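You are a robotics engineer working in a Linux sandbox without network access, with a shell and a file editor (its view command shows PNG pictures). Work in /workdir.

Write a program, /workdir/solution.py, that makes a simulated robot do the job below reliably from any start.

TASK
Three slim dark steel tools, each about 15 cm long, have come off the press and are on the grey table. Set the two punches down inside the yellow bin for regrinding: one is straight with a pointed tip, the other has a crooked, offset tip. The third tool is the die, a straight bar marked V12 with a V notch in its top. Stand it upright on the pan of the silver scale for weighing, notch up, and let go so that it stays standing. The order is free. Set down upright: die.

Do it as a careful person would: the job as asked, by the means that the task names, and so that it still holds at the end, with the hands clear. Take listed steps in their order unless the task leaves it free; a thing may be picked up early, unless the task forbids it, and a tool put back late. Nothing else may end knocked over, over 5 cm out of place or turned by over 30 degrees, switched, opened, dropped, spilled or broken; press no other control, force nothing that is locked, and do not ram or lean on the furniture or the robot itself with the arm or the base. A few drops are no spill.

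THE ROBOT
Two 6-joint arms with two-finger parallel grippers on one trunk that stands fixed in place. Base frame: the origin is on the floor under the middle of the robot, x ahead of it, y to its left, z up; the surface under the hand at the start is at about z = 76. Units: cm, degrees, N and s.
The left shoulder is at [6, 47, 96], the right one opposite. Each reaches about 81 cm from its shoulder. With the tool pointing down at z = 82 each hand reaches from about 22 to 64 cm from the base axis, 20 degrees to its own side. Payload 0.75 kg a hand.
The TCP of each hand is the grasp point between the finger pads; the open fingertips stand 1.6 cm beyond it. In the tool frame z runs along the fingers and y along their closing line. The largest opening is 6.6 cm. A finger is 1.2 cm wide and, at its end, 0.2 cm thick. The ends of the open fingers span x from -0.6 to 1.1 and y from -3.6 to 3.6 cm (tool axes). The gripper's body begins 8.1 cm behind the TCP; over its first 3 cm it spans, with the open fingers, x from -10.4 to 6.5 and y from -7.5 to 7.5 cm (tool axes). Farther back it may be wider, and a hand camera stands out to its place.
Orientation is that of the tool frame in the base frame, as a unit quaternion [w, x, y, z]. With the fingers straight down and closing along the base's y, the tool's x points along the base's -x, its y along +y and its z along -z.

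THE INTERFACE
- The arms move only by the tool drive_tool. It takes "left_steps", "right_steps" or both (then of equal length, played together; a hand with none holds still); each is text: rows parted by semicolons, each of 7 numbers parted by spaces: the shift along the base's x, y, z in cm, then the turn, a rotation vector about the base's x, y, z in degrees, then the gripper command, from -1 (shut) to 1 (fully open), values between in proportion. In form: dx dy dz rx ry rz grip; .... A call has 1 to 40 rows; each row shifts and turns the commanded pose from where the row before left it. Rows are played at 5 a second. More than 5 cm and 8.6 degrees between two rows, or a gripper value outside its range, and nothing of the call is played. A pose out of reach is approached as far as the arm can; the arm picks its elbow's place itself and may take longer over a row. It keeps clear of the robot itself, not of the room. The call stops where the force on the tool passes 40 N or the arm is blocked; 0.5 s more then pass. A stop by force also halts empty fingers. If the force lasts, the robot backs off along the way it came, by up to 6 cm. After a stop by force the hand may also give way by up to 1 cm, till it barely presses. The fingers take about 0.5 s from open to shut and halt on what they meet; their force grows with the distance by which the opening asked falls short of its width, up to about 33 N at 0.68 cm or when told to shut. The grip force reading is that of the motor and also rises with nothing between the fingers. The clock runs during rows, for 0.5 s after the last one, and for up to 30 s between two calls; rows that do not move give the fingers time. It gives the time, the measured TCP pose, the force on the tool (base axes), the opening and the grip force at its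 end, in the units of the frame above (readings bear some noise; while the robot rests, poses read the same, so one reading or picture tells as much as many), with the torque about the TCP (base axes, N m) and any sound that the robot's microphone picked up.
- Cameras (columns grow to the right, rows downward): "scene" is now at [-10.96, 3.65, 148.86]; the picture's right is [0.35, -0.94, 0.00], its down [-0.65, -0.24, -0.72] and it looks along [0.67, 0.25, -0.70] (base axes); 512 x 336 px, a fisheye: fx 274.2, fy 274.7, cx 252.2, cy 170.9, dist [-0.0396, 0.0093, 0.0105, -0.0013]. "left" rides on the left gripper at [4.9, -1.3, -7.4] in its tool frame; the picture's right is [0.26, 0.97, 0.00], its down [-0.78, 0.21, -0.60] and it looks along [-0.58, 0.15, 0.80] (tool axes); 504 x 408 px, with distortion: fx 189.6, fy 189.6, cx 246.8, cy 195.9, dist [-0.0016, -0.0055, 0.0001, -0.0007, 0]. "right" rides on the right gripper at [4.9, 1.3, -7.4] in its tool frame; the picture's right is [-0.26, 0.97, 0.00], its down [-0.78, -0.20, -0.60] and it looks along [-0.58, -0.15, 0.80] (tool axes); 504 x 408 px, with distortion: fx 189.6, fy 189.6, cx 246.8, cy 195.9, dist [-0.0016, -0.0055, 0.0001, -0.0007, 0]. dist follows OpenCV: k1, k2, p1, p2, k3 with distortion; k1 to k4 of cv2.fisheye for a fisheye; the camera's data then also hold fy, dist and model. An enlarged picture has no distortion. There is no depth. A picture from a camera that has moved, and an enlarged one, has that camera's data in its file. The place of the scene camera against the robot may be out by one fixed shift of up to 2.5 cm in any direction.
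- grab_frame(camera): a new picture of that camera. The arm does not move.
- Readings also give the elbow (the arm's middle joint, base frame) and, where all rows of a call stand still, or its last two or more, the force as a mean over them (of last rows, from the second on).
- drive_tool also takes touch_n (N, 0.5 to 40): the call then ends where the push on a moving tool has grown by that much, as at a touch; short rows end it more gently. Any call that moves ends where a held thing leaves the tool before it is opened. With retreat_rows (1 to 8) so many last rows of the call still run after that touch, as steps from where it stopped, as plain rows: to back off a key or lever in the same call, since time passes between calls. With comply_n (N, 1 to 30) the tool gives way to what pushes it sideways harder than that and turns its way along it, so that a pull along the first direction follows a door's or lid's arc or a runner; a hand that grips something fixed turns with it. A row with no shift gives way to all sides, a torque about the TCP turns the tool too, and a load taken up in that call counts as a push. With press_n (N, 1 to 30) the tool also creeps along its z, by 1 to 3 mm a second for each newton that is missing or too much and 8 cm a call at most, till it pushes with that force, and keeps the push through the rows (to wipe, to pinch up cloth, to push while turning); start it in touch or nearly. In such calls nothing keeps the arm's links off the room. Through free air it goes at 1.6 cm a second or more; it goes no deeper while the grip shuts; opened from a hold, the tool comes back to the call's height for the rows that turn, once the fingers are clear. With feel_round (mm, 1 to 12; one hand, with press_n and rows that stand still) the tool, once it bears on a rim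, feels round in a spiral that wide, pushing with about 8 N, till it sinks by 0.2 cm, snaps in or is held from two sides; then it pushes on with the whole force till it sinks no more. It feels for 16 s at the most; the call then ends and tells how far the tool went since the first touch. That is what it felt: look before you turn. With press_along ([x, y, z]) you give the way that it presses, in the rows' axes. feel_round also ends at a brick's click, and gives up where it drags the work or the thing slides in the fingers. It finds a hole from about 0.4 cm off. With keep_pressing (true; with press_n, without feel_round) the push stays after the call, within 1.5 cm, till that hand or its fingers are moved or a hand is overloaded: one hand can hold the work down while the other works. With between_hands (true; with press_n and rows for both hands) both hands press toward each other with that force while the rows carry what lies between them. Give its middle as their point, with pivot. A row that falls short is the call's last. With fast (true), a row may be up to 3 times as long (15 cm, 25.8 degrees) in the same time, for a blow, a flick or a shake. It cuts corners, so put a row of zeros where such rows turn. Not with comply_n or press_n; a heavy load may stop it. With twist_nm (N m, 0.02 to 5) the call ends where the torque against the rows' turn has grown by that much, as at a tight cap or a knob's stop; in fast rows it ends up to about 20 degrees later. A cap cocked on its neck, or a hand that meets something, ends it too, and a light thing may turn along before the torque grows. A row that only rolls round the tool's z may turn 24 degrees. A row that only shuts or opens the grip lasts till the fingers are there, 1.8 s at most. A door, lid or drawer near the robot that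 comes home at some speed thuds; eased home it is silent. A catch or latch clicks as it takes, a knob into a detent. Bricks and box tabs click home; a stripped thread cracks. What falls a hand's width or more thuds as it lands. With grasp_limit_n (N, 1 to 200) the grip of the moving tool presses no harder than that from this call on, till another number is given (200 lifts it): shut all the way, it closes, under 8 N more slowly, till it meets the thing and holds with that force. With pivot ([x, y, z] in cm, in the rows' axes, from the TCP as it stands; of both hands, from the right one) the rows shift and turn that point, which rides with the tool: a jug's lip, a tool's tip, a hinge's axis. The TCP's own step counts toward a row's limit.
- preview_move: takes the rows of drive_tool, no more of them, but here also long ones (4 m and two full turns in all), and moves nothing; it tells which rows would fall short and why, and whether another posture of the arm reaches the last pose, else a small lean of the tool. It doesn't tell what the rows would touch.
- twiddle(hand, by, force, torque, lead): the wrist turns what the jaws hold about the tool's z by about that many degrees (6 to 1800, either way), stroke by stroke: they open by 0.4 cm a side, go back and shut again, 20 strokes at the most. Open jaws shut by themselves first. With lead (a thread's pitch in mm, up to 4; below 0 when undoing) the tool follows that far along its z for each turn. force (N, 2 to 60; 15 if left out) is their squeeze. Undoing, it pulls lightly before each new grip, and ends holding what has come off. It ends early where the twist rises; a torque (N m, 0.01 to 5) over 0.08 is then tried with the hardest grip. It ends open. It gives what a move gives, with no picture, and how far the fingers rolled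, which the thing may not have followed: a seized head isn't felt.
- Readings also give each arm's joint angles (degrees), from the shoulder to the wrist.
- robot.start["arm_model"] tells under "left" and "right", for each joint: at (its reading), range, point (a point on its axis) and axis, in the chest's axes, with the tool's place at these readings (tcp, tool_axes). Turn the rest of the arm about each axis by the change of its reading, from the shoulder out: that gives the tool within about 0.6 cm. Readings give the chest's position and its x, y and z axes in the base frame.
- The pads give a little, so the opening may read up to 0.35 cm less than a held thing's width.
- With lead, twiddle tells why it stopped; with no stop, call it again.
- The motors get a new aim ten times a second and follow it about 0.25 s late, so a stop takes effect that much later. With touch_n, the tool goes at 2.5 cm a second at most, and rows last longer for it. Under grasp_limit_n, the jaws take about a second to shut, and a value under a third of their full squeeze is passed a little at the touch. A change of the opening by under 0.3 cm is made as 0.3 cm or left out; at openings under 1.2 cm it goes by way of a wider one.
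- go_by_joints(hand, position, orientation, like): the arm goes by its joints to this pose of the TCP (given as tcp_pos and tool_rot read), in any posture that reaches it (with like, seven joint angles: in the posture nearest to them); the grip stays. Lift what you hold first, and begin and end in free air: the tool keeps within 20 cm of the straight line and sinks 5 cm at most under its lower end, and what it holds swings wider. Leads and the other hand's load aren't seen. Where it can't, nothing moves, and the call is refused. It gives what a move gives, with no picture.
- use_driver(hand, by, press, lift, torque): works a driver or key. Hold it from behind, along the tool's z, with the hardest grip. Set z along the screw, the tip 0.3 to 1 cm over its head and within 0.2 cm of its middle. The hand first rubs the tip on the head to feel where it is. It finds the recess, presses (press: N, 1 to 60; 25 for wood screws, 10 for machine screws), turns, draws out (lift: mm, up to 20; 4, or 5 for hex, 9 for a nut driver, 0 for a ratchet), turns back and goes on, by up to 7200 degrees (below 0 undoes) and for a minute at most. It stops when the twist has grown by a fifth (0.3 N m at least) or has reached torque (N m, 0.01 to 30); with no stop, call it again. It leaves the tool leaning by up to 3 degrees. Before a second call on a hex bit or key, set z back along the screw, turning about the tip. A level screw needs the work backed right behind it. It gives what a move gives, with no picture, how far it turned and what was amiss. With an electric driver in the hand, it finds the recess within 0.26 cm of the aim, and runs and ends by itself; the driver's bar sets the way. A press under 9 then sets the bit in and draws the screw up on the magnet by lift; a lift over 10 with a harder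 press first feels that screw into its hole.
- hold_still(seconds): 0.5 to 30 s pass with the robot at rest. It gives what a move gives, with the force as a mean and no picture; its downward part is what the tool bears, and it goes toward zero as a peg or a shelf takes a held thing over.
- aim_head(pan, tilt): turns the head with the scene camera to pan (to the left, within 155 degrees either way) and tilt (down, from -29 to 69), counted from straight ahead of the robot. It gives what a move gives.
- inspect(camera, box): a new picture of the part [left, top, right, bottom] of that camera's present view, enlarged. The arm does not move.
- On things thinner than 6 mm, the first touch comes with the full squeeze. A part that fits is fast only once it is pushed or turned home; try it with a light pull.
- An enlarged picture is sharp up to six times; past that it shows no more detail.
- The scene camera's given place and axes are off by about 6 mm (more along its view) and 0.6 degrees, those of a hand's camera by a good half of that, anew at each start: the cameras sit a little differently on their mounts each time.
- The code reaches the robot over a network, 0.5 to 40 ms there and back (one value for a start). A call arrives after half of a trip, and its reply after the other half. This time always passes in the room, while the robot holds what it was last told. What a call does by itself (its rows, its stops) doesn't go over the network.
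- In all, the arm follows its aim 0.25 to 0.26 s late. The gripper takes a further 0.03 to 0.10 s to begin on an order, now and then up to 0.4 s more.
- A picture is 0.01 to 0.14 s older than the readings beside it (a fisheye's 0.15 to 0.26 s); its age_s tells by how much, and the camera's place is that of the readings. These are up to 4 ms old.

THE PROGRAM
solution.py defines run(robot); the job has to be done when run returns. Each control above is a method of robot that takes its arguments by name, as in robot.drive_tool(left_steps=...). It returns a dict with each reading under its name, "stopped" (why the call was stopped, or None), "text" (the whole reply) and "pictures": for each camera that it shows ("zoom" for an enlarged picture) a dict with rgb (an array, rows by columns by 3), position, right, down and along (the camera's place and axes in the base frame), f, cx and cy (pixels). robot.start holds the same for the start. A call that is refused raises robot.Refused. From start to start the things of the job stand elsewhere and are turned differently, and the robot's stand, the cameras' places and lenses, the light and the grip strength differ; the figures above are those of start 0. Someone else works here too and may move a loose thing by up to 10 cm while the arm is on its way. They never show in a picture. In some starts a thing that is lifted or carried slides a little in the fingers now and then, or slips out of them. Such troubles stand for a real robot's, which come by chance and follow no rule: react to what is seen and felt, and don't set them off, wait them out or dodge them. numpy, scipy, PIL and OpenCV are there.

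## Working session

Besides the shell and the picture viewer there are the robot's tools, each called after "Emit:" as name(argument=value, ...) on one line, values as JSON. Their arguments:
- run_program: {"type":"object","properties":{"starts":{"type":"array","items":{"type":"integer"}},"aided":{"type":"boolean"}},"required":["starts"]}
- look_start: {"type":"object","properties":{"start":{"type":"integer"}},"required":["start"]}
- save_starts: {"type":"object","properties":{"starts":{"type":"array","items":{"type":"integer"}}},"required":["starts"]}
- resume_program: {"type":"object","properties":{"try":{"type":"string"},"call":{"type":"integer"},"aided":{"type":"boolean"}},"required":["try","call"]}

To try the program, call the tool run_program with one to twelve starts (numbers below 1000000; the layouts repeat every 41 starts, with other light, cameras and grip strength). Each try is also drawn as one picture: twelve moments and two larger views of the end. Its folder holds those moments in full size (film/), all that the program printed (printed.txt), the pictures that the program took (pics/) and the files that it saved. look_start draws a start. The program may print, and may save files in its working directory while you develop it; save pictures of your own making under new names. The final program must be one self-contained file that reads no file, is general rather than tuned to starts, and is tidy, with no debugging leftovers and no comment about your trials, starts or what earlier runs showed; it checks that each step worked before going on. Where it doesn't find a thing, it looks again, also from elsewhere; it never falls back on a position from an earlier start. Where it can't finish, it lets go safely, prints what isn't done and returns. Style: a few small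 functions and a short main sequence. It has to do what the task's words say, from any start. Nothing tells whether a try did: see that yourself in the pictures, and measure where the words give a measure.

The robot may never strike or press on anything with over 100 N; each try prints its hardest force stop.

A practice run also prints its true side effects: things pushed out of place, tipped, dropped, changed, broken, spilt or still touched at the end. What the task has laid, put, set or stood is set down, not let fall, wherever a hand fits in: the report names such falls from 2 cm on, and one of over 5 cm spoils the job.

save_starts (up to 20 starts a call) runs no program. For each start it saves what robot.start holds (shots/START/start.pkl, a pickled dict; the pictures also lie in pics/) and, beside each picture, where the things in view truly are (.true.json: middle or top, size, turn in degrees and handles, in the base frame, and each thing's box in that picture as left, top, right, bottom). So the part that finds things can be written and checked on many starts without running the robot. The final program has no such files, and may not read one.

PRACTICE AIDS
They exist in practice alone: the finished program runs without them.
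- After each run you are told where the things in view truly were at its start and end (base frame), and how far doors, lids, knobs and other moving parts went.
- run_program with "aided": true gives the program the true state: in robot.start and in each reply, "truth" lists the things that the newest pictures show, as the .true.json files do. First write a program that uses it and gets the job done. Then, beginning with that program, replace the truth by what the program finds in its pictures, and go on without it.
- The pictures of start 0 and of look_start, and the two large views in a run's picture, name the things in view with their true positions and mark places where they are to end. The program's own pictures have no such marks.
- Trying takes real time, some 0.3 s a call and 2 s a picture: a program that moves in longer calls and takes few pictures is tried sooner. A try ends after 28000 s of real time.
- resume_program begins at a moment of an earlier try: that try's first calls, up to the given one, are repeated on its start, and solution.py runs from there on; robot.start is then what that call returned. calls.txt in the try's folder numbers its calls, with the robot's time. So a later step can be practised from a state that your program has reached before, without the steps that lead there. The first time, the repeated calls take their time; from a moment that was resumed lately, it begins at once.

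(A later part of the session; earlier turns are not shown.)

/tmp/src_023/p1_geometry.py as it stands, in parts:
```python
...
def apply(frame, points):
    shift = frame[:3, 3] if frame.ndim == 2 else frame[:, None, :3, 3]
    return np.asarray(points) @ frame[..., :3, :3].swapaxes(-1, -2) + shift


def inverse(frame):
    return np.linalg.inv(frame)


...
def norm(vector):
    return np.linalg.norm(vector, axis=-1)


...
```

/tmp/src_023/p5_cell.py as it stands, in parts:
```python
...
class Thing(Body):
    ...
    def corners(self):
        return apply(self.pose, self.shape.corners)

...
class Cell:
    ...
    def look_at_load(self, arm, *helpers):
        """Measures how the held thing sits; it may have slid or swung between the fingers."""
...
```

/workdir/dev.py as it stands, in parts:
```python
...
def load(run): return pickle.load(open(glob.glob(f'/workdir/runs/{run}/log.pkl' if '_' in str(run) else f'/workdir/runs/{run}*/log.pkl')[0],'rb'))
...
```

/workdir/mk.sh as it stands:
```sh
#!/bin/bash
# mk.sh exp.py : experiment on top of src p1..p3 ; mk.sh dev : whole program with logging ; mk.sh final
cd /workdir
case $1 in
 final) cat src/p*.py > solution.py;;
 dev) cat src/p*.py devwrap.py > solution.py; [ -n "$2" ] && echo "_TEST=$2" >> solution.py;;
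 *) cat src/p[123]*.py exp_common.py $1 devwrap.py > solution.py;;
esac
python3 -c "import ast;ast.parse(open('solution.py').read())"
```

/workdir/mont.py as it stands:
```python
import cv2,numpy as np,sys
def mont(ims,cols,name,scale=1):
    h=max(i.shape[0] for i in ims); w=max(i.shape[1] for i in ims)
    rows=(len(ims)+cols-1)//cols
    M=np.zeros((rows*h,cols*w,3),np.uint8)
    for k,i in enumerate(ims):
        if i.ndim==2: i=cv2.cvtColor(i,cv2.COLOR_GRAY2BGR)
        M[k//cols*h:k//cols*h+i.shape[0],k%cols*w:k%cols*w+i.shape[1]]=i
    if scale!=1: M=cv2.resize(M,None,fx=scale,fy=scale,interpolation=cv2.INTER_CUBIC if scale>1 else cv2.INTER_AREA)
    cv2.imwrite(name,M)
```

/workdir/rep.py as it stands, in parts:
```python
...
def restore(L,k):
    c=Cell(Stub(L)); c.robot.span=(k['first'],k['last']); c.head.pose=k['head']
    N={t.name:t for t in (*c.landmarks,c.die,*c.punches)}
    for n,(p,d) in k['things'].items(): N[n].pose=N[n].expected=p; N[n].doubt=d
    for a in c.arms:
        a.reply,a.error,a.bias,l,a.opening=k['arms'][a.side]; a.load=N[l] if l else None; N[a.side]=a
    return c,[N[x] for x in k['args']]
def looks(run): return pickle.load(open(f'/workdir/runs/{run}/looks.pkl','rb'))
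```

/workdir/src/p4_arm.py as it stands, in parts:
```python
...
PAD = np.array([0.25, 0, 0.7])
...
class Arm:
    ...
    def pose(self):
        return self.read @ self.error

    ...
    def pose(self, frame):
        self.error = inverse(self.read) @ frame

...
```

```bash
cd /workdir && export OMP_NUM_THREADS=1 OPENBLAS_NUM_THREADS=1 && grep -A14 '^def true_pose' dev.py | cut -c1-200; cat > t33.py <<'E'
import dev
from rep import *
import sys
part=int(sys.argv[1]); out=[]
runs=[d[5:] for d in sorted(glob.glob('runs/01[89]*')+glob.glob('runs/020*'))][part::2]
N={'die':'bending die'}
for run in runs:
    L=load(run)
    for k in looks(run):
        if k['name']!='look_at_load': continue
        res=[]
        for d in (1.5,0.7,0.35):
            dev.LOOSE=(d,d,d,8,8,8)
            c,a=restore(L,k); t=a[0].load; s=c.look_at_load(*a); T=k['truth'][N.get(t.name,t.name)]
            err=t.pose[:3,3]-T['centre']; off=c.bin.pose[:3,3]*0
            res.append((t.corners[:,2].min()-T['foot_top_z'][0],norm(err),t.corners[:,2].max()-T['foot_top_z'][1],np.degrees(np.arccos(min(1,abs(t.pose[2,0]))))-(90-abs(90-T['tilt'])),s))
        out.append((run,k['last'],t.name,res))
    pickle.dump(out,open(f'/tmp/t33_{part}.pkl','wb')); del L
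E
(timeout 560 python3 t33.py 0 > /tmp/a0.log 2>&1 &) ; timeout 560 python3 t33.py 1 2>&1 | tail -3; cat /tmp/a0.log | tail -3
cat > t34.py <<'E'
import pickle,numpy as np
np.set_printoptions(precision=2,suppress=True)
R=pickle.load(open('/tmp/t33_0.pkl','rb'))+pickle.load(open('/tmp/t33_1.pkl','rb'))
for kind in ('die','punch'):
    A=np.array([r[3] for r in R if r[2].endswith(kind)]); print(kind,A.shape)
    for v in range(A.shape[1]): print(v,*[n+str(np.percentile(abs(A[:,v,i]),[50,90,98,100])) for i,n in enumerate(('low','centre','top','lean'))],np.percentile(A[:,v,4],[0,10,50]))
E
python3 t34.py
```

```text
def true_pose(t):
    n=t['name']; c=t.get('centre')
    if n=='straight punch': return STRAIGHT,pose([*c[:2],76.75],[0,0,90])
    if n=='offset punch': return OFFSET,pose([*c[:2],76.75],[0,0,-90])
    if n=='bending die': return DIE,pose(c,[0,0,t['yaw']])@pose(turn=[0,-90,0])
    if n=='parts bin': return BIN,pose([*c[:2],76],[0,0,t['yaw']-90])
    if n=='parts scale pan': return SCALE,pose([t['top'][0]-1.8,t['top'][1],76])
die (83, 3, 5)
0 low[0.08 0.27 0.43 0.58] centre[0.64 1.34 2.15 2.36] top[0.09 0.29 0.46 0.71] lean[0.6  1.26 2.49 3.37] [0.47 0.79 0.84]
1 low[0.09 0.27 0.45 0.55] centre[0.64 1.33 2.21 2.41] top[0.09 0.29 0.5  0.69] lean[0.61 1.22 2.59 3.37] [0.46 0.8  0.84]
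2 low[0.09 0.24 0.44 0.53] centre[0.64 1.32 2.28 2.39] top[0.09 0.25 0.49 0.67] lean[0.61 1.13 2.61 3.46] [0.46 0.79 0.84]
punch (143, 3, 5)
0 low[0.16 0.7  1.35 2.24] centre[0.55 1.2  1.75 2.55] top[0.28 0.8  1.43 2.41] lean[0.92 3.05 5.92 9.29] [0.41 0.57 0.7 ]
1 low[0.16 0.76 1.25 2.25] centre[0.55 1.26 1.68 2.48] top[0.29 0.85 1.27 2.39] lean[0.8  2.79 5.86 8.47] [0.4  0.56 0.7 ]
2 low[0.17 0.7  1.23 1.36] centre[0.53 1.25 1.62 2.37] top[0.27 0.8  1.2  2.23] lean[0.87 2.75 5.58 8.56] [0.41 0.55 0.69]
```

```bash
cd /workdir && export OMP_NUM_THREADS=1 OPENBLAS_NUM_THREADS=1 && cat > t35.py <<'E'
import dev
from rep import *
import sys
run=sys.argv[1]; L=load(run)
for k in looks(run):
    if k['name']!='look_at_load' or k['last'] not in map(int,sys.argv[2:]): continue
    for d in (1.5,0.35,0.15):
        dev.LOOSE=(d,d,d,8,8,8)
        c,a=restore(L,k); t=a[0].load; before=apply(inverse(a[0].held),PAD); low=t.corners[:,2].min(); s=c.look_at_load(*a)
        print(k['last'],d,'score %.2f low %.1f -> %.1f'%(s,low,t.corners[:,2].min()),'pad in thing',before.round(1),apply(inverse(a[0].held),PAD).round(1))
E
python3 t35.py 024_start102 173 179 184 196; python3 t35.py 019_start60 189;  python3 t35.py 019_start65 190; python3 t35.py 019_start47 214
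```

```text
173 1.5 score 0.67 low 92.4 -> 91.7 pad in thing [3.4 1.  1. ] [3.5 0.6 0.9]
173 0.35 score 0.67 low 92.4 -> 91.7 pad in thing [3.4 1.  1. ] [3.5 0.6 0.9]
173 0.15 score 0.67 low 92.4 -> 91.8 pad in thing [3.4 1.  1. ] [3.4 0.6 0.8]
179 1.5 score 0.54 low 79.7 -> 79.8 pad in thing [3.5 0.6 0.9] [4.5 0.4 2. ]
179 0.35 score 0.49 low 79.7 -> 85.6 pad in thing [3.5 0.6 0.9] [3.6 0.5 0.8]
179 0.15 score 0.47 low 79.7 -> 80.1 pad in thing [3.5 0.6 0.9] [3.4 0.8 1. ]
184 1.5 score 0.61 low 76.7 -> 79.8 pad in thing [4.5 0.4 2. ] [ 3.6  0.6 -0.5]
184 0.35 score 0.51 low 76.7 -> 73.4 pad in thing [4.5 0.4 2. ] [4.3 0.9 2.1]
184 0.15 score 0.53 low 76.7 -> 76.9 pad in thing [4.5 0.4 2. ] [3.4 0.3 2.1]
196 1.5 score 0.63 low 83.5 -> 83.2 pad in thing [ 3.6  0.6 -0. ] [3.7 0.6 0. ]
196 0.35 score 0.63 low 83.5 -> 83.2 pad in thing [ 3.6  0.6 -0. ] [ 3.7  0.6 -0.1]
196 0.15 score 0.62 low 83.5 -> 83.3 pad in thing [ 3.6  0.6 -0. ] [ 3.6  0.6 -0.1]
189 1.5 score 0.51 low 77.5 -> 78.6 pad in thing [2.9 1.2 0.5] [2.8 1.1 0.9]
189 0.35 score 0.52 low 77.5 -> 78.5 pad in thing [2.9 1.2 0.5] [2.8 1.1 0.9]
189 0.15 score 0.52 low 77.5 -> 78.5 pad in thing [2.9 1.2 0.5] [2.8 1.1 0.9]
190 1.5 score 0.41 low 77.4 -> 79.0 pad in thing [3.3 1.5 0.4] [ 2.9  1.2 -0.2]
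190 0.35 score 0.44 low 77.4 -> 77.3 pad in thing [3.3 1.5 0.4] [3.4 1.5 0.4]
190 0.15 score 0.45 low 77.4 -> 76.6 pad in thing [3.3 1.5 0.4] [3.3 1.6 0.5]
214 1.5 score 0.44 low 77.3 -> 78.1 pad in thing [2.7 1.  0.5] [ 2.6  0.9 -0.2]
214 0.35 score 0.45 low 77.3 -> 77.8 pad in thing [2.7 1.  0.5] [ 2.7  1.  -0. ]
214 0.15 score 0.45 low 77.3 -> 77.1 pad in thing [2.7 1.  0.5] [2.8 1.  0.4]
```

```bash
cd /workdir; cp -r src /tmp/src_025; ./mk.sh dev
```

```text
(no output)
```

Emit:
run_program(starts=[106,107,108,109,110,111,112,113,114,115,116,117])

```text
start 106: the program ran to its end; ended at 289 s after 200 calls; force stops 0; side effects: none; picture: runs/025_start106/film.png
truly, at the start (base frame, cm): straight punch middle [36.0, 31.0, 76.7], turned -90.0 degrees; parts bin middle [38.0, 4.7, 82.2], turned -79.0 degrees; offset punch middle [31.5, -14.0, 76.7], turned -171.0 degrees; bending die middle [28.2, -28.6, 83.5], turned 79.0 degrees; parts scale pan top [64.8, -15.0, 77.8], turned -90.0 degrees; parts scale tare button middle [54.4, -20.5, 77.9], slid to -0.0 (shut 0.0, open 0.2); bend key middle [54.5, -35.0, 84.3], slid to -0.0 (shut 0.0, open 0.5); belt run key middle [54.5, -42.0, 84.3], slid to -0.0 (shut 0.0, open 0.5); control switch middle [63.2, -35.0, 84.7], turned to 45.0 degrees (shut -45.0, open 45.0); parts scale middle [63.0, -15.0, 76.9], turned -90.0 degrees
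truly, at the end (base frame, cm): straight punch middle [38.6, 4.5, 77.1], turned 61.0 degrees; parts bin middle [38.0, 4.7, 82.2], turned -79.0 degrees; offset punch middle [35.0, 7.5, 77.1], turned 120.0 degrees; bending die middle [62.1, -15.0, 85.3], turned -50.0 degrees; parts scale pan top [64.8, -15.0, 77.8], turned -90.0 degrees; bend key middle [54.5, -35.0, 84.3], slid to -0.0 (shut 0.0, open 0.5); belt run key middle [54.5, -42.0, 84.3], slid to -0.0 (shut 0.0, open 0.5); parts scale tare button middle [54.4, -20.5, 77.9], slid to -0.0 (shut 0.0, open 0.2); microfibre cloth middle [35.7, -49.2, 76.3], its own corners [[24.8, -37.9, 76.3], [24.3, -59.4, 76.4], [45.9, -60.0, 76.3], [46.5, -38.6, 76.4]], 100% lying open; belt stop key middle [54.5, -49.0, 84.3], slid to -0.0 (shut 0.0, open 0.5); control switch middle [63.2, -35.0, 84.7], turned to 45.0 degrees (shut -45.0, open 45.0); angle dial middle [63.2, -43.5, 84.7], turned to -50.0 degrees (shut -50.0, open 50.0); angle bracket middle [56.8, 42.0, 78.7], turned -87.0 degrees; gauge slider middle [70.7, 14.7, 92.0], slid to 0.0 (shut 0.0, open 9.8); counter reset key middle [54.5, -56.0, 84.3], slid to -0.0 (shut 0.0, open 0.5)
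truly, parts that move: parts scale tare button slides from 0 (shut) to 2 (open) mm: -0 at the start, -0 to -0 on the way, -0 at the end; bend key slides from 0 (shut) to 5 (open) mm: -0 at the start, -0 to -0 on the way, -0 at the end; belt run key slides from 0 (shut) to 5 (open) mm: -0 at the start, -0 to -0 on the way, -0 at the end; control switch turns from -45 (shut) to 45 (open) degrees: 45 at the start, 45 to 45 on the way, 45 at the end; angle dial turns from -50 (shut) to 50 (open) degrees: -50 at the start, -50 to -50 on the way, -50 at the end; counter reset key slides from 0 (shut) to 5 (open) mm: -0 at the start, -0 to -0 on the way, -0 at the end; gauge slider slides from 0 (shut) to 98 (open) mm: 0 at the start, 0 to 0 on the way, 0 at the end; belt stop key slides from 0 (shut) to 5 (open) mm: -0 at the start, -0 to -0 on the way, -0 at the end

start 107: the program ran to its end; ended at 255 s after 201 calls; force stops 0; side effects: none; picture: runs/025_start107/film.png
truly, at the start (base frame, cm): straight punch middle [36.0, 36.0, 76.7], turned -90.0 degrees; parts bin middle [38.3, 13.4, 82.2], turned 90.0 degrees; offset punch middle [31.5, -9.0, 76.7], turned -171.0 degrees; bending die middle [42.6, -14.3, 83.5], turned -175.0 degrees; parts scale pan top [64.8, -10.0, 77.8], turned -90.0 degrees; parts scale tare button middle [54.4, -15.5, 77.9], slid to -0.0 (shut 0.0, open 0.2); bend key middle [54.5, -30.0, 84.3], slid to -0.0 (shut 0.0, open 0.5); gauge slider middle [70.7, 19.6, 92.0], slid to 0.0 (shut 0.0, open 9.8)
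truly, at the end (base frame, cm): straight punch middle [39.9, 12.7, 77.1], turned 62.0 degrees; parts bin middle [38.3, 13.4, 82.2], turned 90.0 degrees; offset punch middle [39.2, 11.0, 78.5], turned -114.0 degrees; bending die middle [62.1, -11.3, 85.3], turned 121.0 degrees; parts scale pan top [64.8, -10.0, 77.8], turned -90.0 degrees; belt run key middle [54.5, -37.0, 84.3], slid to -0.0 (shut 0.0, open 0.5); microfibre cloth middle [35.7, -44.2, 76.3], its own corners [[24.8, -32.9, 76.3], [24.3, -54.4, 76.4], [45.9, -55.0, 76.3], [46.4, -33.6, 76.4]], 100% lying open; belt stop key middle [54.5, -44.0, 84.3], slid to -0.0 (shut 0.0, open 0.5); parts scale tare button middle [54.4, -15.5, 77.9], slid to -0.0 (shut 0.0, open 0.2); control switch middle [63.2, -30.0, 84.7], turned to 45.0 degrees (shut -45.0, open 45.0); counter reset key middle [54.5, -51.0, 84.3], slid to -0.0 (shut 0.0, open 0.5); angle dial middle [63.2, -38.5, 84.7], turned to -50.0 degrees (shut -50.0, open 50.0); gauge slider middle [70.7, 19.6, 92.0], slid to 0.0 (shut 0.0, open 9.8)
truly, parts that move: parts scale tare button slides from 0 (shut) to 2 (open) mm: -0 at the start, -0 to -0 on the way, -0 at the end; bend key slides from 0 (shut) to 5 (open) mm: -0 at the start, -0 to -0 on the way, -0 at the end; gauge slider slides from 0 (shut) to 98 (open) mm: 0 at the start, 0 to 0 on the way, 0 at the end; belt stop key slides from 0 (shut) to 5 (open) mm: -0 at the start, -0 to -0 on the way, -0 at the end; control switch turns from -45 (shut) to 45 (open) degrees: 45 at the start, 45 to 45 on the way, 45 at the end; angle dial turns from -50 (shut) to 50 (open) degrees: -50 at the start, -50 to -50 on the way, -50 at the end; belt run key slides from 0 (shut) to 5 (open) mm: -0 at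 the start, -0 to -0 on the way, -0 at the end; counter reset key slides from 0 (shut) to 5 (open) mm: -0 at the start, -0 to -0 on the way, -0 at the end

start 108: the program ran to its end; ended at 282 s after 207 calls; force stops 1, the hardest at 40 N; side effects: none; picture: runs/025_start108/film.png
truly, at the start (base frame, cm): straight punch middle [36.0, 36.0, 76.7], turned -90.0 degrees; parts bin middle [31.4, 12.5, 82.2], turned 4.0 degrees; offset punch middle [31.5, -9.0, 76.7], turned -171.0 degrees; bending die middle [44.8, -7.7, 83.5], turned 60.0 degrees; parts scale pan top [64.8, -10.0, 77.8], turned -90.0 degrees; parts scale tare button middle [54.4, -15.5, 77.9], slid to -0.0 (shut 0.0, open 0.2); bend key middle [54.5, -30.0, 84.3], slid to -0.0 (shut 0.0, open 0.5)
truly, at the end (base frame, cm): straight punch middle [30.2, 13.5, 77.1], turned 89.0 degrees; parts bin middle [31.4, 12.5, 82.2], turned 4.0 degrees; offset punch middle [33.4, 9.9, 77.1], turned -20.0 degrees; bending die middle [64.2, -12.6, 85.3], turned 129.0 degrees; parts scale pan top [64.8, -10.0, 77.8], turned -90.0 degrees; bend key middle [54.5, -30.0, 84.3], slid to -0.0 (shut 0.0, open 0.5); belt run key middle [54.5, -37.0, 84.3], slid to -0.0 (shut 0.0, open 0.5); microfibre cloth middle [35.7, -44.2, 76.3], its own corners [[24.8, -32.9, 76.3], [24.3, -54.4, 76.4], [45.9, -55.0, 76.3], [46.4, -33.6, 76.4]], 100% lying open; belt stop key middle [54.5, -44.0, 84.3], slid to -0.0 (shut 0.0, open 0.5); parts scale tare button middle [54.4, -15.5, 77.9], slid to -0.0 (shut 0.0, open 0.2); control switch middle [63.2, -30.0, 84.7], turned to 45.0 degrees (shut -45.0, open 45.0); angle dial middle [63.2, -38.5, 84.7], turned to -50.0 degrees (shut -50.0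, open 50.0); counter reset key middle [54.5, -51.0, 84.3], slid to -0.0 (shut 0.0, open 0.5); gauge slider middle [70.7, 19.6, 92.0], slid to 0.0 (shut 0.0, open 9.8)
truly, parts that move: parts scale tare button slides from 0 (shut) to 2 (open) mm: -0 at the start, -0 to -0 on the way, -0 at the end; bend key slides from 0 (shut) to 5 (open) mm: -0 at the start, -0 to -0 on the way, -0 at the end; control switch turns from -45 (shut) to 45 (open) degrees: 45 at the start, 45 to 45 on the way, 45 at the end; angle dial turns from -50 (shut) to 50 (open) degrees: -50 at the start, -50 to -50 on the way, -50 at the end; counter reset key slides from 0 (shut) to 5 (open) mm: -0 at the start, -0 to -0 on the way, -0 at the end; gauge slider slides from 0 (shut) to 98 (open) mm: 0 at the start, 0 to 0 on the way, 0 at the end; belt run key slides from 0 (shut) to 5 (open) mm: -0 at the start, -0 to -0 on the way, -0 at the end; belt stop key slides from 0 (shut) to 5 (open) mm: -0 at the start, -0 to -0 on the way, -0 at the end

start 109: the program ran to its end; ended at 337 s after 242 calls; force stops 0; side effects: none; picture: runs/025_start109/film.png
truly, at the start (base frame, cm): straight punch middle [36.0, 26.0, 76.7], turned -90.0 degrees; parts bin middle [35.4, 4.8, 82.2], turned 86.0 degrees; offset punch middle [31.5, -19.0, 76.7], turned -171.0 degrees; bending die middle [44.9, -25.0, 83.5], turned 106.0 degrees; parts scale pan top [64.8, -20.0, 77.8], turned -90.0 degrees; parts scale tare button middle [54.4, -25.5, 77.9], slid to -0.0 (shut 0.0, open 0.2); bend key middle [54.5, -40.0, 84.3], slid to -0.0 (shut 0.0, open 0.5)
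truly, at the end (base frame, cm): straight punch middle [35.0, 5.8, 77.1], turned 106.0 degrees; parts bin middle [35.4, 4.8, 82.2], turned 86.0 degrees; offset punch middle [34.4, 4.8, 78.6], turned -85.0 degrees; bending die middle [63.1, -21.7, 85.3], turned 110.0 degrees; parts scale pan top [64.8, -20.0, 77.8], turned -90.0 degrees; bend key middle [54.5, -40.0, 84.3], slid to -0.0 (shut 0.0, open 0.5); belt run key middle [54.5, -47.0, 84.3], slid to -0.0 (shut 0.0, open 0.5); angle bracket middle [56.8, 37.0, 78.7], turned -87.0 degrees; microfibre cloth middle [35.7, -54.2, 76.3], its own corners [[24.8, -42.9, 76.3], [24.3, -64.4, 76.4], [45.9, -65.0, 76.3], [46.5, -43.6, 76.4]], 100% lying open; control switch middle [63.2, -40.0, 84.7], turned to 45.0 degrees (shut -45.0, open 45.0); belt stop key middle [54.5, -54.0, 84.3], slid to -0.0 (shut 0.0, open 0.5); parts scale middle [63.0, -20.0, 76.9], turned -90.0 degrees
truly, parts that move: parts scale tare button slides from 0 (shut) to 2 (open) mm: -0 at the start, -0 to -0 on the way, -0 at the end; bend key slides from 0 (shut) to 5 (open) mm: -0 at the start, -0 to -0 on the way, -0 at the end; control switch turns from -45 (shut) to 45 (open) degrees: 45 at the start, 45 to 45 on the way, 45 at the end; belt run key slides from 0 (shut) to 5 (open) mm: -0 at the start, -0 to -0 on the way, -0 at the end; belt stop key slides from 0 (shut) to 5 (open) mm: -0 at the start, -0 to -0 on the way, -0 at the end; angle dial turns from -50 (shut) to 50 (open) degrees: -50 at the start, -50 to -50 on the way, -50 at the end; regrip switch turns from -45 (shut) to 45 (open) degrees: -45 at the start, -45 to -45 on the way, -45 at the end; counter reset key slides from 0 (shut) to 5 (open) mm: -0 at the start,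 -0 to -0 on the way, -0 at the end
the straight punch is not where it was

start 110: the program ran to its end; ended at 283 s after 207 calls; force stops 0; side effects: none; picture: runs/025_start110/film.png
truly, at the start (base frame, cm): straight punch middle [36.0, 31.0, 76.7], turned -90.0 degrees; parts bin middle [36.3, 5.7, 82.2], turned 85.0 degrees; offset punch middle [31.5, -14.0, 76.7], turned -171.0 degrees; bending die middle [25.9, -26.0, 83.5], turned -149.0 degrees; parts scale pan top [64.8, -15.0, 77.8], turned -90.0 degrees; parts scale tare button middle [54.4, -20.5, 77.9], slid to -0.0 (shut 0.0, open 0.2); control switch middle [63.2, -35.0, 84.7], turned to 45.0 degrees (shut -45.0, open 45.0)
truly, at the end (base frame, cm): straight punch middle [37.3, 6.0, 77.1], turned 61.0 degrees; parts bin middle [36.3, 5.7, 82.2], turned 85.0 degrees; offset punch middle [34.4, 3.4, 78.2], turned -98.0 degrees; bending die middle [63.4, -14.1, 85.3], turned 130.0 degrees; parts scale pan top [64.8, -15.0, 77.8], turned -90.0 degrees; bend key middle [54.5, -35.0, 84.3], slid to -0.0 (shut 0.0, open 0.5); belt run key middle [54.5, -42.0, 84.3], slid to -0.0 (shut 0.0, open 0.5); microfibre cloth middle [35.7, -49.2, 76.3], its own corners [[24.8, -37.9, 76.3], [24.3, -59.4, 76.4], [45.9, -60.0, 76.3], [46.4, -38.6, 76.4]], 100% lying open; belt stop key middle [54.5, -49.0, 84.3], slid to -0.0 (shut 0.0, open 0.5); control switch middle [63.2, -35.0, 84.7], turned to 45.0 degrees (shut -45.0, open 45.0); angle dial middle [63.2, -43.5, 84.7], turned to -50.0 degrees (shut -50.0, open 50.0); angle bracket middle [56.8, 42.0, 78.7], turned -87.0 degrees; gauge slider middle [70.7, 14.6, 92.0], slid to 0.0 (shut 0.0, open 9.8); parts scale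 middle [63.0, -15.0, 76.9], turned -90.0 degrees
truly, parts that move: parts scale tare button slides from 0 (shut) to 2 (open) mm: -0 at the start, -0 to -0 on the way, -0 at the end; control switch turns from -45 (shut) to 45 (open) degrees: 45 at the start, 45 to 45 on the way, 45 at the end; angle dial turns from -50 (shut) to 50 (open) degrees: -50 at the start, -50 to -50 on the way, -50 at the end; gauge slider slides from 0 (shut) to 98 (open) mm: 0 at the start, 0 to 0 on the way, 0 at the end; belt run key slides from 0 (shut) to 5 (open) mm: -0 at the start, -0 to -0 on the way, -0 at the end; belt stop key slides from 0 (shut) to 5 (open) mm: -0 at the start, -0 to -0 on the way, -0 at the end; bend key slides from 0 (shut) to 5 (open) mm: -0 at the start, -0 to -0 on the way, -0 at the end; regrip switch turns from -45 (shut) to 45 (open) degrees: -45 at the start, -45 to -45 on the way, -45 at the end

start 111: the program ran to its end; ended at 416 s after 298 calls; force stops 1, the hardest at 40 N; side effects: spare bin was pushed out of place; picture: runs/025_start111/film.png
truly, at the start (base frame, cm): straight punch middle [36.0, 31.0, 76.7], turned -90.0 degrees; parts bin middle [35.5, 8.4, 82.2], turned 66.0 degrees; offset punch middle [31.5, -14.0, 76.7], turned -171.0 degrees; bending die middle [45.0, -11.8, 83.5], turned 168.0 degrees; parts scale pan top [64.8, -15.0, 77.8], turned -90.0 degrees; parts scale tare button middle [54.4, -20.5, 77.9], slid to -0.0 (shut 0.0, open 0.2); bend key middle [54.5, -35.0, 84.3], slid to -0.0 (shut 0.0, open 0.5)
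truly, at the end (base frame, cm): straight punch middle [32.7, 2.8, 77.1], turned 21.0 degrees; parts bin middle [32.6, 3.0, 82.2], turned 75.0 degrees; offset punch middle [31.0, -2.1, 78.3], turned -106.0 degrees; bending die middle [65.3, -13.7, 85.3], turned 108.0 degrees; parts scale pan top [64.8, -15.0, 77.8], turned -90.0 degrees; bend key middle [54.5, -35.0, 84.3], slid to -0.0 (shut 0.0, open 0.5); belt run key middle [54.5, -42.0, 84.3], slid to -0.0 (shut 0.0, open 0.5); parts scale tare button middle [54.4, -20.5, 77.9], slid to -0.0 (shut 0.0, open 0.2); microfibre cloth middle [35.7, -49.2, 76.3], its own corners [[24.8, -37.9, 76.3], [24.3, -59.4, 76.4], [45.9, -60.0, 76.3], [46.4, -38.6, 76.4]], 100% lying open; belt stop key middle [54.5, -49.0, 84.3], slid to -0.0 (shut 0.0, open 0.5); control switch middle [63.2, -35.0, 84.7], turned to 45.0 degrees (shut -45.0, open 45.0); angle dial middle [63.2, -43.5, 84.7], turned to -50.0 degrees (shut -50.0, open 50.0); angle bracket middle [56.8, 42.0, 78.7], turned -87.0 degrees; gauge slider middle [70.7, 14.6, 92.0], slid to 0.0 (shut 0.0, open 9.8); counter reset key middle [54.5, -56.0, 84.3], slid to -0.0 (shut 0.0, open 0.5)
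truly, parts that move: parts scale tare button slides from 0 (shut) to 2 (open) mm: -0 at the start, -0 to -0 on the way, -0 at the end; bend key slides from 0 (shut) to 5 (open) mm: -0 at the start, -0 to -0 on the way, -0 at the end; control switch turns from -45 (shut) to 45 (open) degrees: 45 at the start, 45 to 45 on the way, 45 at the end; angle dial turns from -50 (shut) to 50 (open) degrees: -50 at the start, -50 to -50 on the way, -50 at the end; gauge slider slides from 0 (shut) to 98 (open) mm: 0 at the start, 0 to 0 on the way, 0 at the end; belt run key slides from 0 (shut) to 5 (open) mm: -0 at the start, -0 to -0 on the way, -0 at the end; belt stop key slides from 0 (shut) to 5 (open) mm: -0 at the start, -0 to -0 on the way, -0 at the end; counter reset key slides from 0 (shut) to 5 (open) mm: -0 at the start, -0 to -0 on the way, -0 at the end
the straight punch has been moved
the left hand does not get down
the offset punch left the fingers
the offset punch is not down in the bin

start 112: the program ran to its end; ended at 239 s after 210 calls; force stops 0; side effects: none; picture: runs/025_start112/film.png
truly, at the start (base frame, cm): straight punch middle [36.0, 36.0, 76.7], turned -90.0 degrees; parts bin middle [31.8, 17.1, 82.2], turned 100.0 degrees; offset punch middle [31.5, -9.0, 76.7], turned -171.0 degrees; bending die middle [37.8, -14.4, 83.5], turned -14.0 degrees; parts scale pan top [64.8, -10.0, 77.8], turned -90.0 degrees; parts scale tare button middle [54.4, -15.5, 77.9], slid to -0.0 (shut 0.0, open 0.2); bend key middle [54.5, -30.0, 84.3], slid to -0.0 (shut 0.0, open 0.5); gauge slider middle [70.7, 19.6, 92.0], slid to 0.0 (shut 0.0, open 9.8)
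truly, at the end (base frame, cm): straight punch middle [33.1, 15.9, 77.1], turned -90.0 degrees; parts bin middle [31.8, 17.1, 82.2], turned 100.0 degrees; offset punch middle [31.2, 18.9, 77.1], turned -124.0 degrees; bending die middle [64.0, -11.2, 85.3], turned -50.0 degrees; parts scale pan top [64.8, -10.0, 77.8], turned -90.0 degrees; belt run key middle [54.5, -37.0, 84.3], slid to -0.0 (shut 0.0, open 0.5); microfibre cloth middle [35.7, -44.2, 76.3], its own corners [[24.8, -32.9, 76.3], [24.3, -54.4, 76.4], [45.9, -55.0, 76.3], [46.4, -33.6, 76.4]], 100% lying open; belt stop key middle [54.5, -44.0, 84.3], slid to -0.0 (shut 0.0, open 0.5); parts scale tare button middle [54.4, -15.5, 77.9], slid to -0.0 (shut 0.0, open 0.2); control switch middle [63.2, -30.0, 84.7], turned to 45.0 degrees (shut -45.0, open 45.0); counter reset key middle [54.5, -51.0, 84.3], slid to -0.0 (shut 0.0, open 0.5); gauge slider middle [70.7, 19.6, 92.0], slid to 0.0 (shut 0.0, open 9.8)
truly, parts that move: parts scale tare button slides from 0 (shut) to 2 (open) mm: -0 at the start, -0 to -0 on the way, -0 at the end; bend key slides from 0 (shut) to 5 (open) mm: -0 at the start, -0 to -0 on the way, -0 at the end; gauge slider slides from 0 (shut) to 98 (open) mm: 0 at the start, 0 to 0 on the way, 0 at the end; belt stop key slides from 0 (shut) to 5 (open) mm: -0 at the start, -0 to -0 on the way, -0 at the end; control switch turns from -45 (shut) to 45 (open) degrees: 45 at the start, 45 to 45 on the way, 45 at the end; angle dial turns from -50 (shut) to 50 (open) degrees: -50 at the start, -50 to -50 on the way, -50 at the end; belt run key slides from 0 (shut) to 5 (open) mm: -0 at the start, -0 to -0 on the way, -0 at the end; counter reset key slides from 0 (shut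) to 5 (open) mm: -0 at the start, -0 to -0 on the way, -0 at the end

start 113: the program ran to its end; ended at 274 s after 207 calls; force stops 0; side effects: none; picture: runs/025_start113/film.png
truly, at the start (base frame, cm): straight punch middle [36.0, 31.0, 76.7], turned -90.0 degrees; parts bin middle [33.1, 14.3, 82.2], turned -90.0 degrees; offset punch middle [31.5, -14.0, 76.7], turned -171.0 degrees; bending die middle [44.8, -28.3, 83.5], turned -30.0 degrees; parts scale pan top [64.8, -15.0, 77.8], turned -90.0 degrees; parts scale tare button middle [54.4, -20.5, 77.9], slid to -0.0 (shut 0.0, open 0.2); bend key middle [54.5, -35.0, 84.3], slid to -0.0 (shut 0.0, open 0.5); gauge slider middle [70.7, 14.7, 92.0], slid to 0.0 (shut 0.0, open 9.8)
truly, at the end (base frame, cm): straight punch middle [32.8, 13.9, 77.1], turned 64.0 degrees; parts bin middle [33.1, 14.3, 82.2], turned -90.0 degrees; offset punch middle [33.8, 10.0, 77.1], turned -83.0 degrees; bending die middle [65.8, -14.9, 85.3], turned -50.0 degrees; parts scale pan top [64.8, -15.0, 77.8], turned -90.0 degrees; bend key middle [54.5, -35.0, 84.3], slid to -0.0 (shut 0.0, open 0.5); belt run key middle [54.5, -42.0, 84.3], slid to -0.0 (shut 0.0, open 0.5); parts scale tare button middle [54.4, -20.5, 77.9], slid to -0.0 (shut 0.0, open 0.2); microfibre cloth middle [35.7, -49.2, 76.3], its own corners [[24.8, -37.9, 76.3], [24.3, -59.4, 76.4], [45.9, -60.0, 76.3], [46.5, -38.6, 76.4]], 100% lying open; belt stop key middle [54.5, -49.0, 84.3], slid to -0.0 (shut 0.0, open 0.5); control switch middle [63.2, -35.0, 84.7], turned to 45.0 degrees (shut -45.0, open 45.0); angle dial middle [63.2, -43.5, 84.7], turned to -50.0 degrees (shut -50.0, open 50.0); angle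 bracket middle [56.8, 42.0, 78.7], turned -87.0 degrees; gauge slider middle [70.7, 14.7, 92.0], slid to 0.0 (shut 0.0, open 9.8); counter reset key middle [54.5, -56.0, 84.3], slid to -0.0 (shut 0.0, open 0.5); parts scale middle [63.0, -15.0, 76.9], turned -90.0 degrees
truly, parts that move: parts scale tare button slides from 0 (shut) to 2 (open) mm: -0 at the start, -0 to -0 on the way, -0 at the end; bend key slides from 0 (shut) to 5 (open) mm: -0 at the start, -0 to -0 on the way, -0 at the end; gauge slider slides from 0 (shut) to 98 (open) mm: 0 at the start, 0 to 0 on the way, 0 at the end; control switch turns from -45 (shut) to 45 (open) degrees: 45 at the start, 45 to 45 on the way, 45 at the end; angle dial turns from -50 (shut) to 50 (open) degrees: -50 at the start, -50 to -50 on the way, -50 at the end; counter reset key slides from 0 (shut) to 5 (open) mm: -0 at the start, -0 to -0 on the way, -0 at the end; belt stop key slides from 0 (shut) to 5 (open) mm: -0 at the start, -0 to -0 on the way, -0 at the end; belt run key slides from 0 (shut) to 5 (open) mm: -0 at the start, -0 to -0 on the way, -0 at the end

start 114: the program ran to its end; ended at 274 s after 199 calls; force stops 0; side effects: none; picture: runs/025_start114/film.png
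truly, at the start (base frame, cm): straight punch middle [36.0, 36.0, 76.7], turned -90.0 degrees; parts bin middle [39.8, 10.2, 82.2], turned 79.0 degrees; offset punch middle [31.5, -9.0, 76.7], turned -171.0 degrees; bending die middle [36.4, -21.7, 83.5], turned -106.0 degrees; parts scale pan top [64.8, -10.0, 77.8], turned -90.0 degrees; parts scale tare button middle [54.4, -15.5, 77.9], slid to -0.0 (shut 0.0, open 0.2); bend key middle [54.5, -30.0, 84.3], slid to -0.0 (shut 0.0, open 0.5); belt run key middle [54.5, -37.0, 84.3], slid to -0.0 (shut 0.0, open 0.5)
truly, at the end (base frame, cm): straight punch middle [39.4, 10.8, 77.1], turned -120.0 degrees; parts bin middle [40.0, 10.6, 82.2], turned 80.0 degrees; offset punch middle [38.4, 14.9, 78.2], turned 68.0 degrees; bending die middle [63.4, -10.7, 85.3], turned -70.0 degrees; parts scale pan top [64.8, -10.0, 77.8], turned -90.0 degrees; belt run key middle [54.5, -37.0, 84.3], slid to -0.0 (shut 0.0, open 0.5); microfibre cloth middle [35.7, -44.2, 76.3], its own corners [[24.8, -32.9, 76.3], [24.3, -54.4, 76.4], [45.9, -55.0, 76.3], [46.4, -33.6, 76.4]], 100% lying open; belt stop key middle [54.5, -44.0, 84.3], slid to -0.0 (shut 0.0, open 0.5); parts scale tare button middle [54.4, -15.5, 77.9], slid to -0.0 (shut 0.0, open 0.2); control switch middle [63.2, -30.0, 84.7], turned to 45.0 degrees (shut -45.0, open 45.0); counter reset key middle [54.5, -51.0, 84.3], slid to -0.0 (shut 0.0, open 0.5); angle dial middle [63.2, -38.5, 84.7], turned to -50.0 degrees (shut -50.0, open 50.0); gauge slider middle [70.7, 19.6, 92.0], slid to 0.0 (shut 0.0, open 9.8)
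truly, parts that move: parts scale tare button slides from 0 (shut) to 2 (open) mm: -0 at the start, -0 to -0 on the way, -0 at the end; bend key slides from 0 (shut) to 5 (open) mm: -0 at the start, -0 to -0 on the way, -0 at the end; belt run key slides from 0 (shut) to 5 (open) mm: -0 at the start, -0 to -0 on the way, -0 at the end; control switch turns from -45 (shut) to 45 (open) degrees: 45 at the start, 45 to 45 on the way, 45 at the end; angle dial turns from -50 (shut) to 50 (open) degrees: -50 at the start, -50 to -50 on the way, -50 at the end; regrip switch turns from -45 (shut) to 45 (open) degrees: -45 at the start, -45 to -45 on the way, -45 at the end; gauge slider slides from 0 (shut) to 98 (open) mm: 0 at the start, 0 to 0 on the way, 0 at the end; belt stop key slides from 0 (shut) to 5 (open) mm: -0 at the start, -0 to -0 on the way, -0 at the end

start 115: the program ran to its end; ended at 289 s after 216 calls; force stops 0; side effects: none; picture: runs/025_start115/film.png
truly, at the start (base frame, cm): straight punch middle [36.0, 36.0, 76.7], turned -90.0 degrees; parts bin middle [32.1, 14.7, 82.2], turned 179.0 degrees; offset punch middle [31.5, -9.0, 76.7], turned -171.0 degrees; bending die middle [44.1, -20.4, 83.5], turned 65.0 degrees; parts scale pan top [64.8, -10.0, 77.8], turned -90.0 degrees; parts scale tare button middle [54.4, -15.5, 77.9], slid to -0.0 (shut 0.0, open 0.2); bend key middle [54.5, -30.0, 84.3], slid to -0.0 (shut 0.0, open 0.5); gauge slider middle [70.7, 19.6, 92.0], slid to 0.0 (shut 0.0, open 9.8)
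truly, at the end (base frame, cm): straight punch middle [32.1, 13.9, 77.1], turned 80.0 degrees; parts bin middle [32.1, 14.7, 82.2], turned 179.0 degrees; offset punch middle [28.1, 12.2, 77.1], turned -146.0 degrees; bending die middle [64.4, -11.9, 85.3], turned 110.0 degrees; parts scale pan top [64.8, -10.0, 77.8], turned -90.0 degrees; belt run key middle [54.5, -37.0, 84.3], slid to -0.0 (shut 0.0, open 0.5); microfibre cloth middle [35.7, -44.2, 76.3], its own corners [[24.8, -32.9, 76.3], [24.3, -54.4, 76.4], [45.9, -55.0, 76.3], [46.4, -33.6, 76.4]], 100% lying open; belt stop key middle [54.5, -44.0, 84.3], slid to -0.0 (shut 0.0, open 0.5); parts scale tare button middle [54.4, -15.5, 77.9], slid to -0.0 (shut 0.0, open 0.2); control switch middle [63.2, -30.0, 84.7], turned to 45.0 degrees (shut -45.0, open 45.0); counter reset key middle [54.5, -51.0, 84.3], slid to -0.0 (shut 0.0, open 0.5); gauge slider middle [70.7, 19.6, 92.0], slid to 0.0 (shut 0.0, open 9.8); regrip switch middle [63.2, -47.0, 84.7], turned to -45.0 degrees (shut -45.0, open 45.0)
truly, parts that move: parts scale tare button slides from 0 (shut) to 2 (open) mm: -0 at the start, -0 to -0 on the way, -0 at the end; bend key slides from 0 (shut) to 5 (open) mm: -0 at the start, -0 to -0 on the way, -0 at the end; gauge slider slides from 0 (shut) to 98 (open) mm: 0 at the start, 0 to 0 on the way, 0 at the end; belt stop key slides from 0 (shut) to 5 (open) mm: -0 at the start, -0 to -0 on the way, -0 at the end; control switch turns from -45 (shut) to 45 (open) degrees: 45 at the start, 45 to 45 on the way, 45 at the end; angle dial turns from -50 (shut) to 50 (open) degrees: -50 at the start, -50 to -50 on the way, -50 at the end; counter reset key slides from 0 (shut) to 5 (open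) mm: -0 at the start, -0 to -0 on the way, -0 at the end; regrip switch turns from -45 (shut) to 45 (open) degrees: -45 at the start, -45 to -45 on the way, -45 at the end
the straight punch has been moved

start 116: the program ran to its end; ended at 271 s after 206 calls; force stops 0; side effects: none; picture: runs/025_start116/film.png
truly, at the start (base frame, cm): straight punch middle [36.0, 31.0, 76.7], turned -90.0 degrees; parts bin middle [40.0, 11.1, 82.2], turned 73.0 degrees; offset punch middle [31.5, -14.0, 76.7], turned -171.0 degrees; bending die middle [46.3, -13.3, 83.5], turned -144.0 degrees; parts scale pan top [64.8, -15.0, 77.8], turned -90.0 degrees; parts scale tare button middle [54.4, -20.5, 77.9], slid to -0.0 (shut 0.0, open 0.2); bend key middle [54.5, -35.0, 84.3], slid to -0.0 (shut 0.0, open 0.5)
truly, at the end (base frame, cm): straight punch middle [41.0, 11.6, 77.1], turned 30.0 degrees; parts bin middle [40.0, 11.1, 82.2], turned 73.0 degrees; offset punch middle [42.6, 10.7, 78.6], turned -145.0 degrees; bending die middle [62.9, -13.6, 85.3], turned 121.0 degrees; parts scale pan top [64.8, -15.0, 77.8], turned -90.0 degrees; bend key middle [54.5, -35.0, 84.3], slid to -0.0 (shut 0.0, open 0.5); belt run key middle [54.5, -42.0, 84.3], slid to -0.0 (shut 0.0, open 0.5); parts scale tare button middle [54.4, -20.5, 77.9], slid to -0.0 (shut 0.0, open 0.2); microfibre cloth middle [35.7, -49.2, 76.3], its own corners [[24.8, -37.9, 76.3], [24.3, -59.4, 76.4], [45.9, -60.0, 76.3], [46.4, -38.6, 76.4]], 100% lying open; belt stop key middle [54.5, -49.0, 84.3], slid to -0.0 (shut 0.0, open 0.5); control switch middle [63.2, -35.0, 84.7], turned to 45.0 degrees (shut -45.0, open 45.0); angle bracket middle [56.8, 42.0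, 78.7], turned -87.0 degrees; angle dial middle [63.2, -43.5, 84.7], turned to -50.0 degrees (shut -50.0, open 50.0); gauge slider middle [70.7, 14.6, 92.0], slid to 0.0 (shut 0.0, open 9.8)
truly, parts that move: parts scale tare button slides from 0 (shut) to 2 (open) mm: -0 at the start, -0 to -0 on the way, -0 at the end; bend key slides from 0 (shut) to 5 (open) mm: -0 at the start, -0 to -0 on the way, -0 at the end; control switch turns from -45 (shut) to 45 (open) degrees: 45 at the start, 45 to 45 on the way, 45 at the end; belt stop key slides from 0 (shut) to 5 (open) mm: -0 at the start, -0 to -0 on the way, -0 at the end; angle dial turns from -50 (shut) to 50 (open) degrees: -50 at the start, -50 to -50 on the way, -50 at the end; gauge slider slides from 0 (shut) to 98 (open) mm: 0 at the start, 0 to 0 on the way, 0 at the end; belt run key slides from 0 (shut) to 5 (open) mm: -0 at the start, -0 to -0 on the way, -0 at the end; regrip switch turns from -45 (shut) to 45 (open) degrees: -45 at the start, -45 to -45 on the way, -45 at the end

start 117: the program ran to its end; ended at 293 s after 203 calls; force stops 0; side effects: none; picture: runs/025_start117/film.png
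truly, at the start (base frame, cm): straight punch middle [36.0, 31.0, 76.7], turned -90.0 degrees; parts bin middle [36.4, 6.8, 82.2], turned 107.0 degrees; offset punch middle [31.5, -14.0, 76.7], turned -171.0 degrees; bending die middle [25.7, -21.5, 83.5], turned -124.0 degrees; parts scale pan top [64.8, -15.0, 77.8], turned -90.0 degrees; parts scale tare button middle [54.4, -20.5, 77.9], slid to -0.0 (shut 0.0, open 0.2)
truly, at the end (base frame, cm): straight punch middle [37.7, 7.5, 77.1], turned -40.0 degrees; parts bin middle [36.4, 6.8, 82.2], turned 107.0 degrees; offset punch middle [35.0, 7.1, 78.6], turned 134.0 degrees; bending die middle [66.1, -14.8, 85.3], turned -50.0 degrees; parts scale pan top [64.8, -15.0, 77.8], turned -90.0 degrees; bend key middle [54.5, -35.0, 84.3], slid to -0.0 (shut 0.0, open 0.5); belt run key middle [54.5, -42.0, 84.3], slid to -0.0 (shut 0.0, open 0.5); parts scale tare button middle [54.4, -20.5, 77.9], slid to -0.0 (shut 0.0, open 0.2); microfibre cloth middle [35.7, -49.2, 76.3], its own corners [[24.8, -37.9, 76.3], [24.3, -59.4, 76.4], [45.9, -60.0, 76.3], [46.5, -38.6, 76.4]], 100% lying open; belt stop key middle [54.5, -49.0, 84.3], slid to -0.0 (shut 0.0, open 0.5); control switch middle [63.2, -35.0, 84.7], turned to 45.0 degrees (shut -45.0, open 45.0); angle bracket middle [56.8, 42.0, 78.7], turned -87.0 degrees; angle dial middle [63.2, -43.5, 84.7], turned to -50.0 degrees (shut -50.0, open 50.0); gauge slider middle [70.7, 14.7, 92.0], slid to 0.0 (shut 0.0, open 9.8); sanding block middle [65.0, 30.5, 77.5], turned -2.0 degrees; counter reset key middle [54.5, -56.0, 84.3], slid to -0.0 (shut 0.0, open 0.5)
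truly, parts that move: parts scale tare button slides from 0 (shut) to 2 (open) mm: -0 at the start, -0 to -0 on the way, -0 at the end; control switch turns from -45 (shut) to 45 (open) degrees: 45 at the start, 45 to 45 on the way, 45 at the end; angle dial turns from -50 (shut) to 50 (open) degrees: -50 at the start, -50 to -50 on the way, -50 at the end; gauge slider slides from 0 (shut) to 98 (open) mm: 0 at the start, 0 to 0 on the way, 0 at the end; belt run key slides from 0 (shut) to 5 (open) mm: -0 at the start, -0 to -0 on the way, -0 at the end; belt stop key slides from 0 (shut) to 5 (open) mm: -0 at the start, -0 to -0 on the way, -0 at the end; counter reset key slides from 0 (shut) to 5 (open) mm: -0 at the start, -0 to -0 on the way, -0 at the end; bend key slides from 0 (shut) to 5 (open) mm: -0 at the start, -0 to -0 on the way, -0 at the end
```

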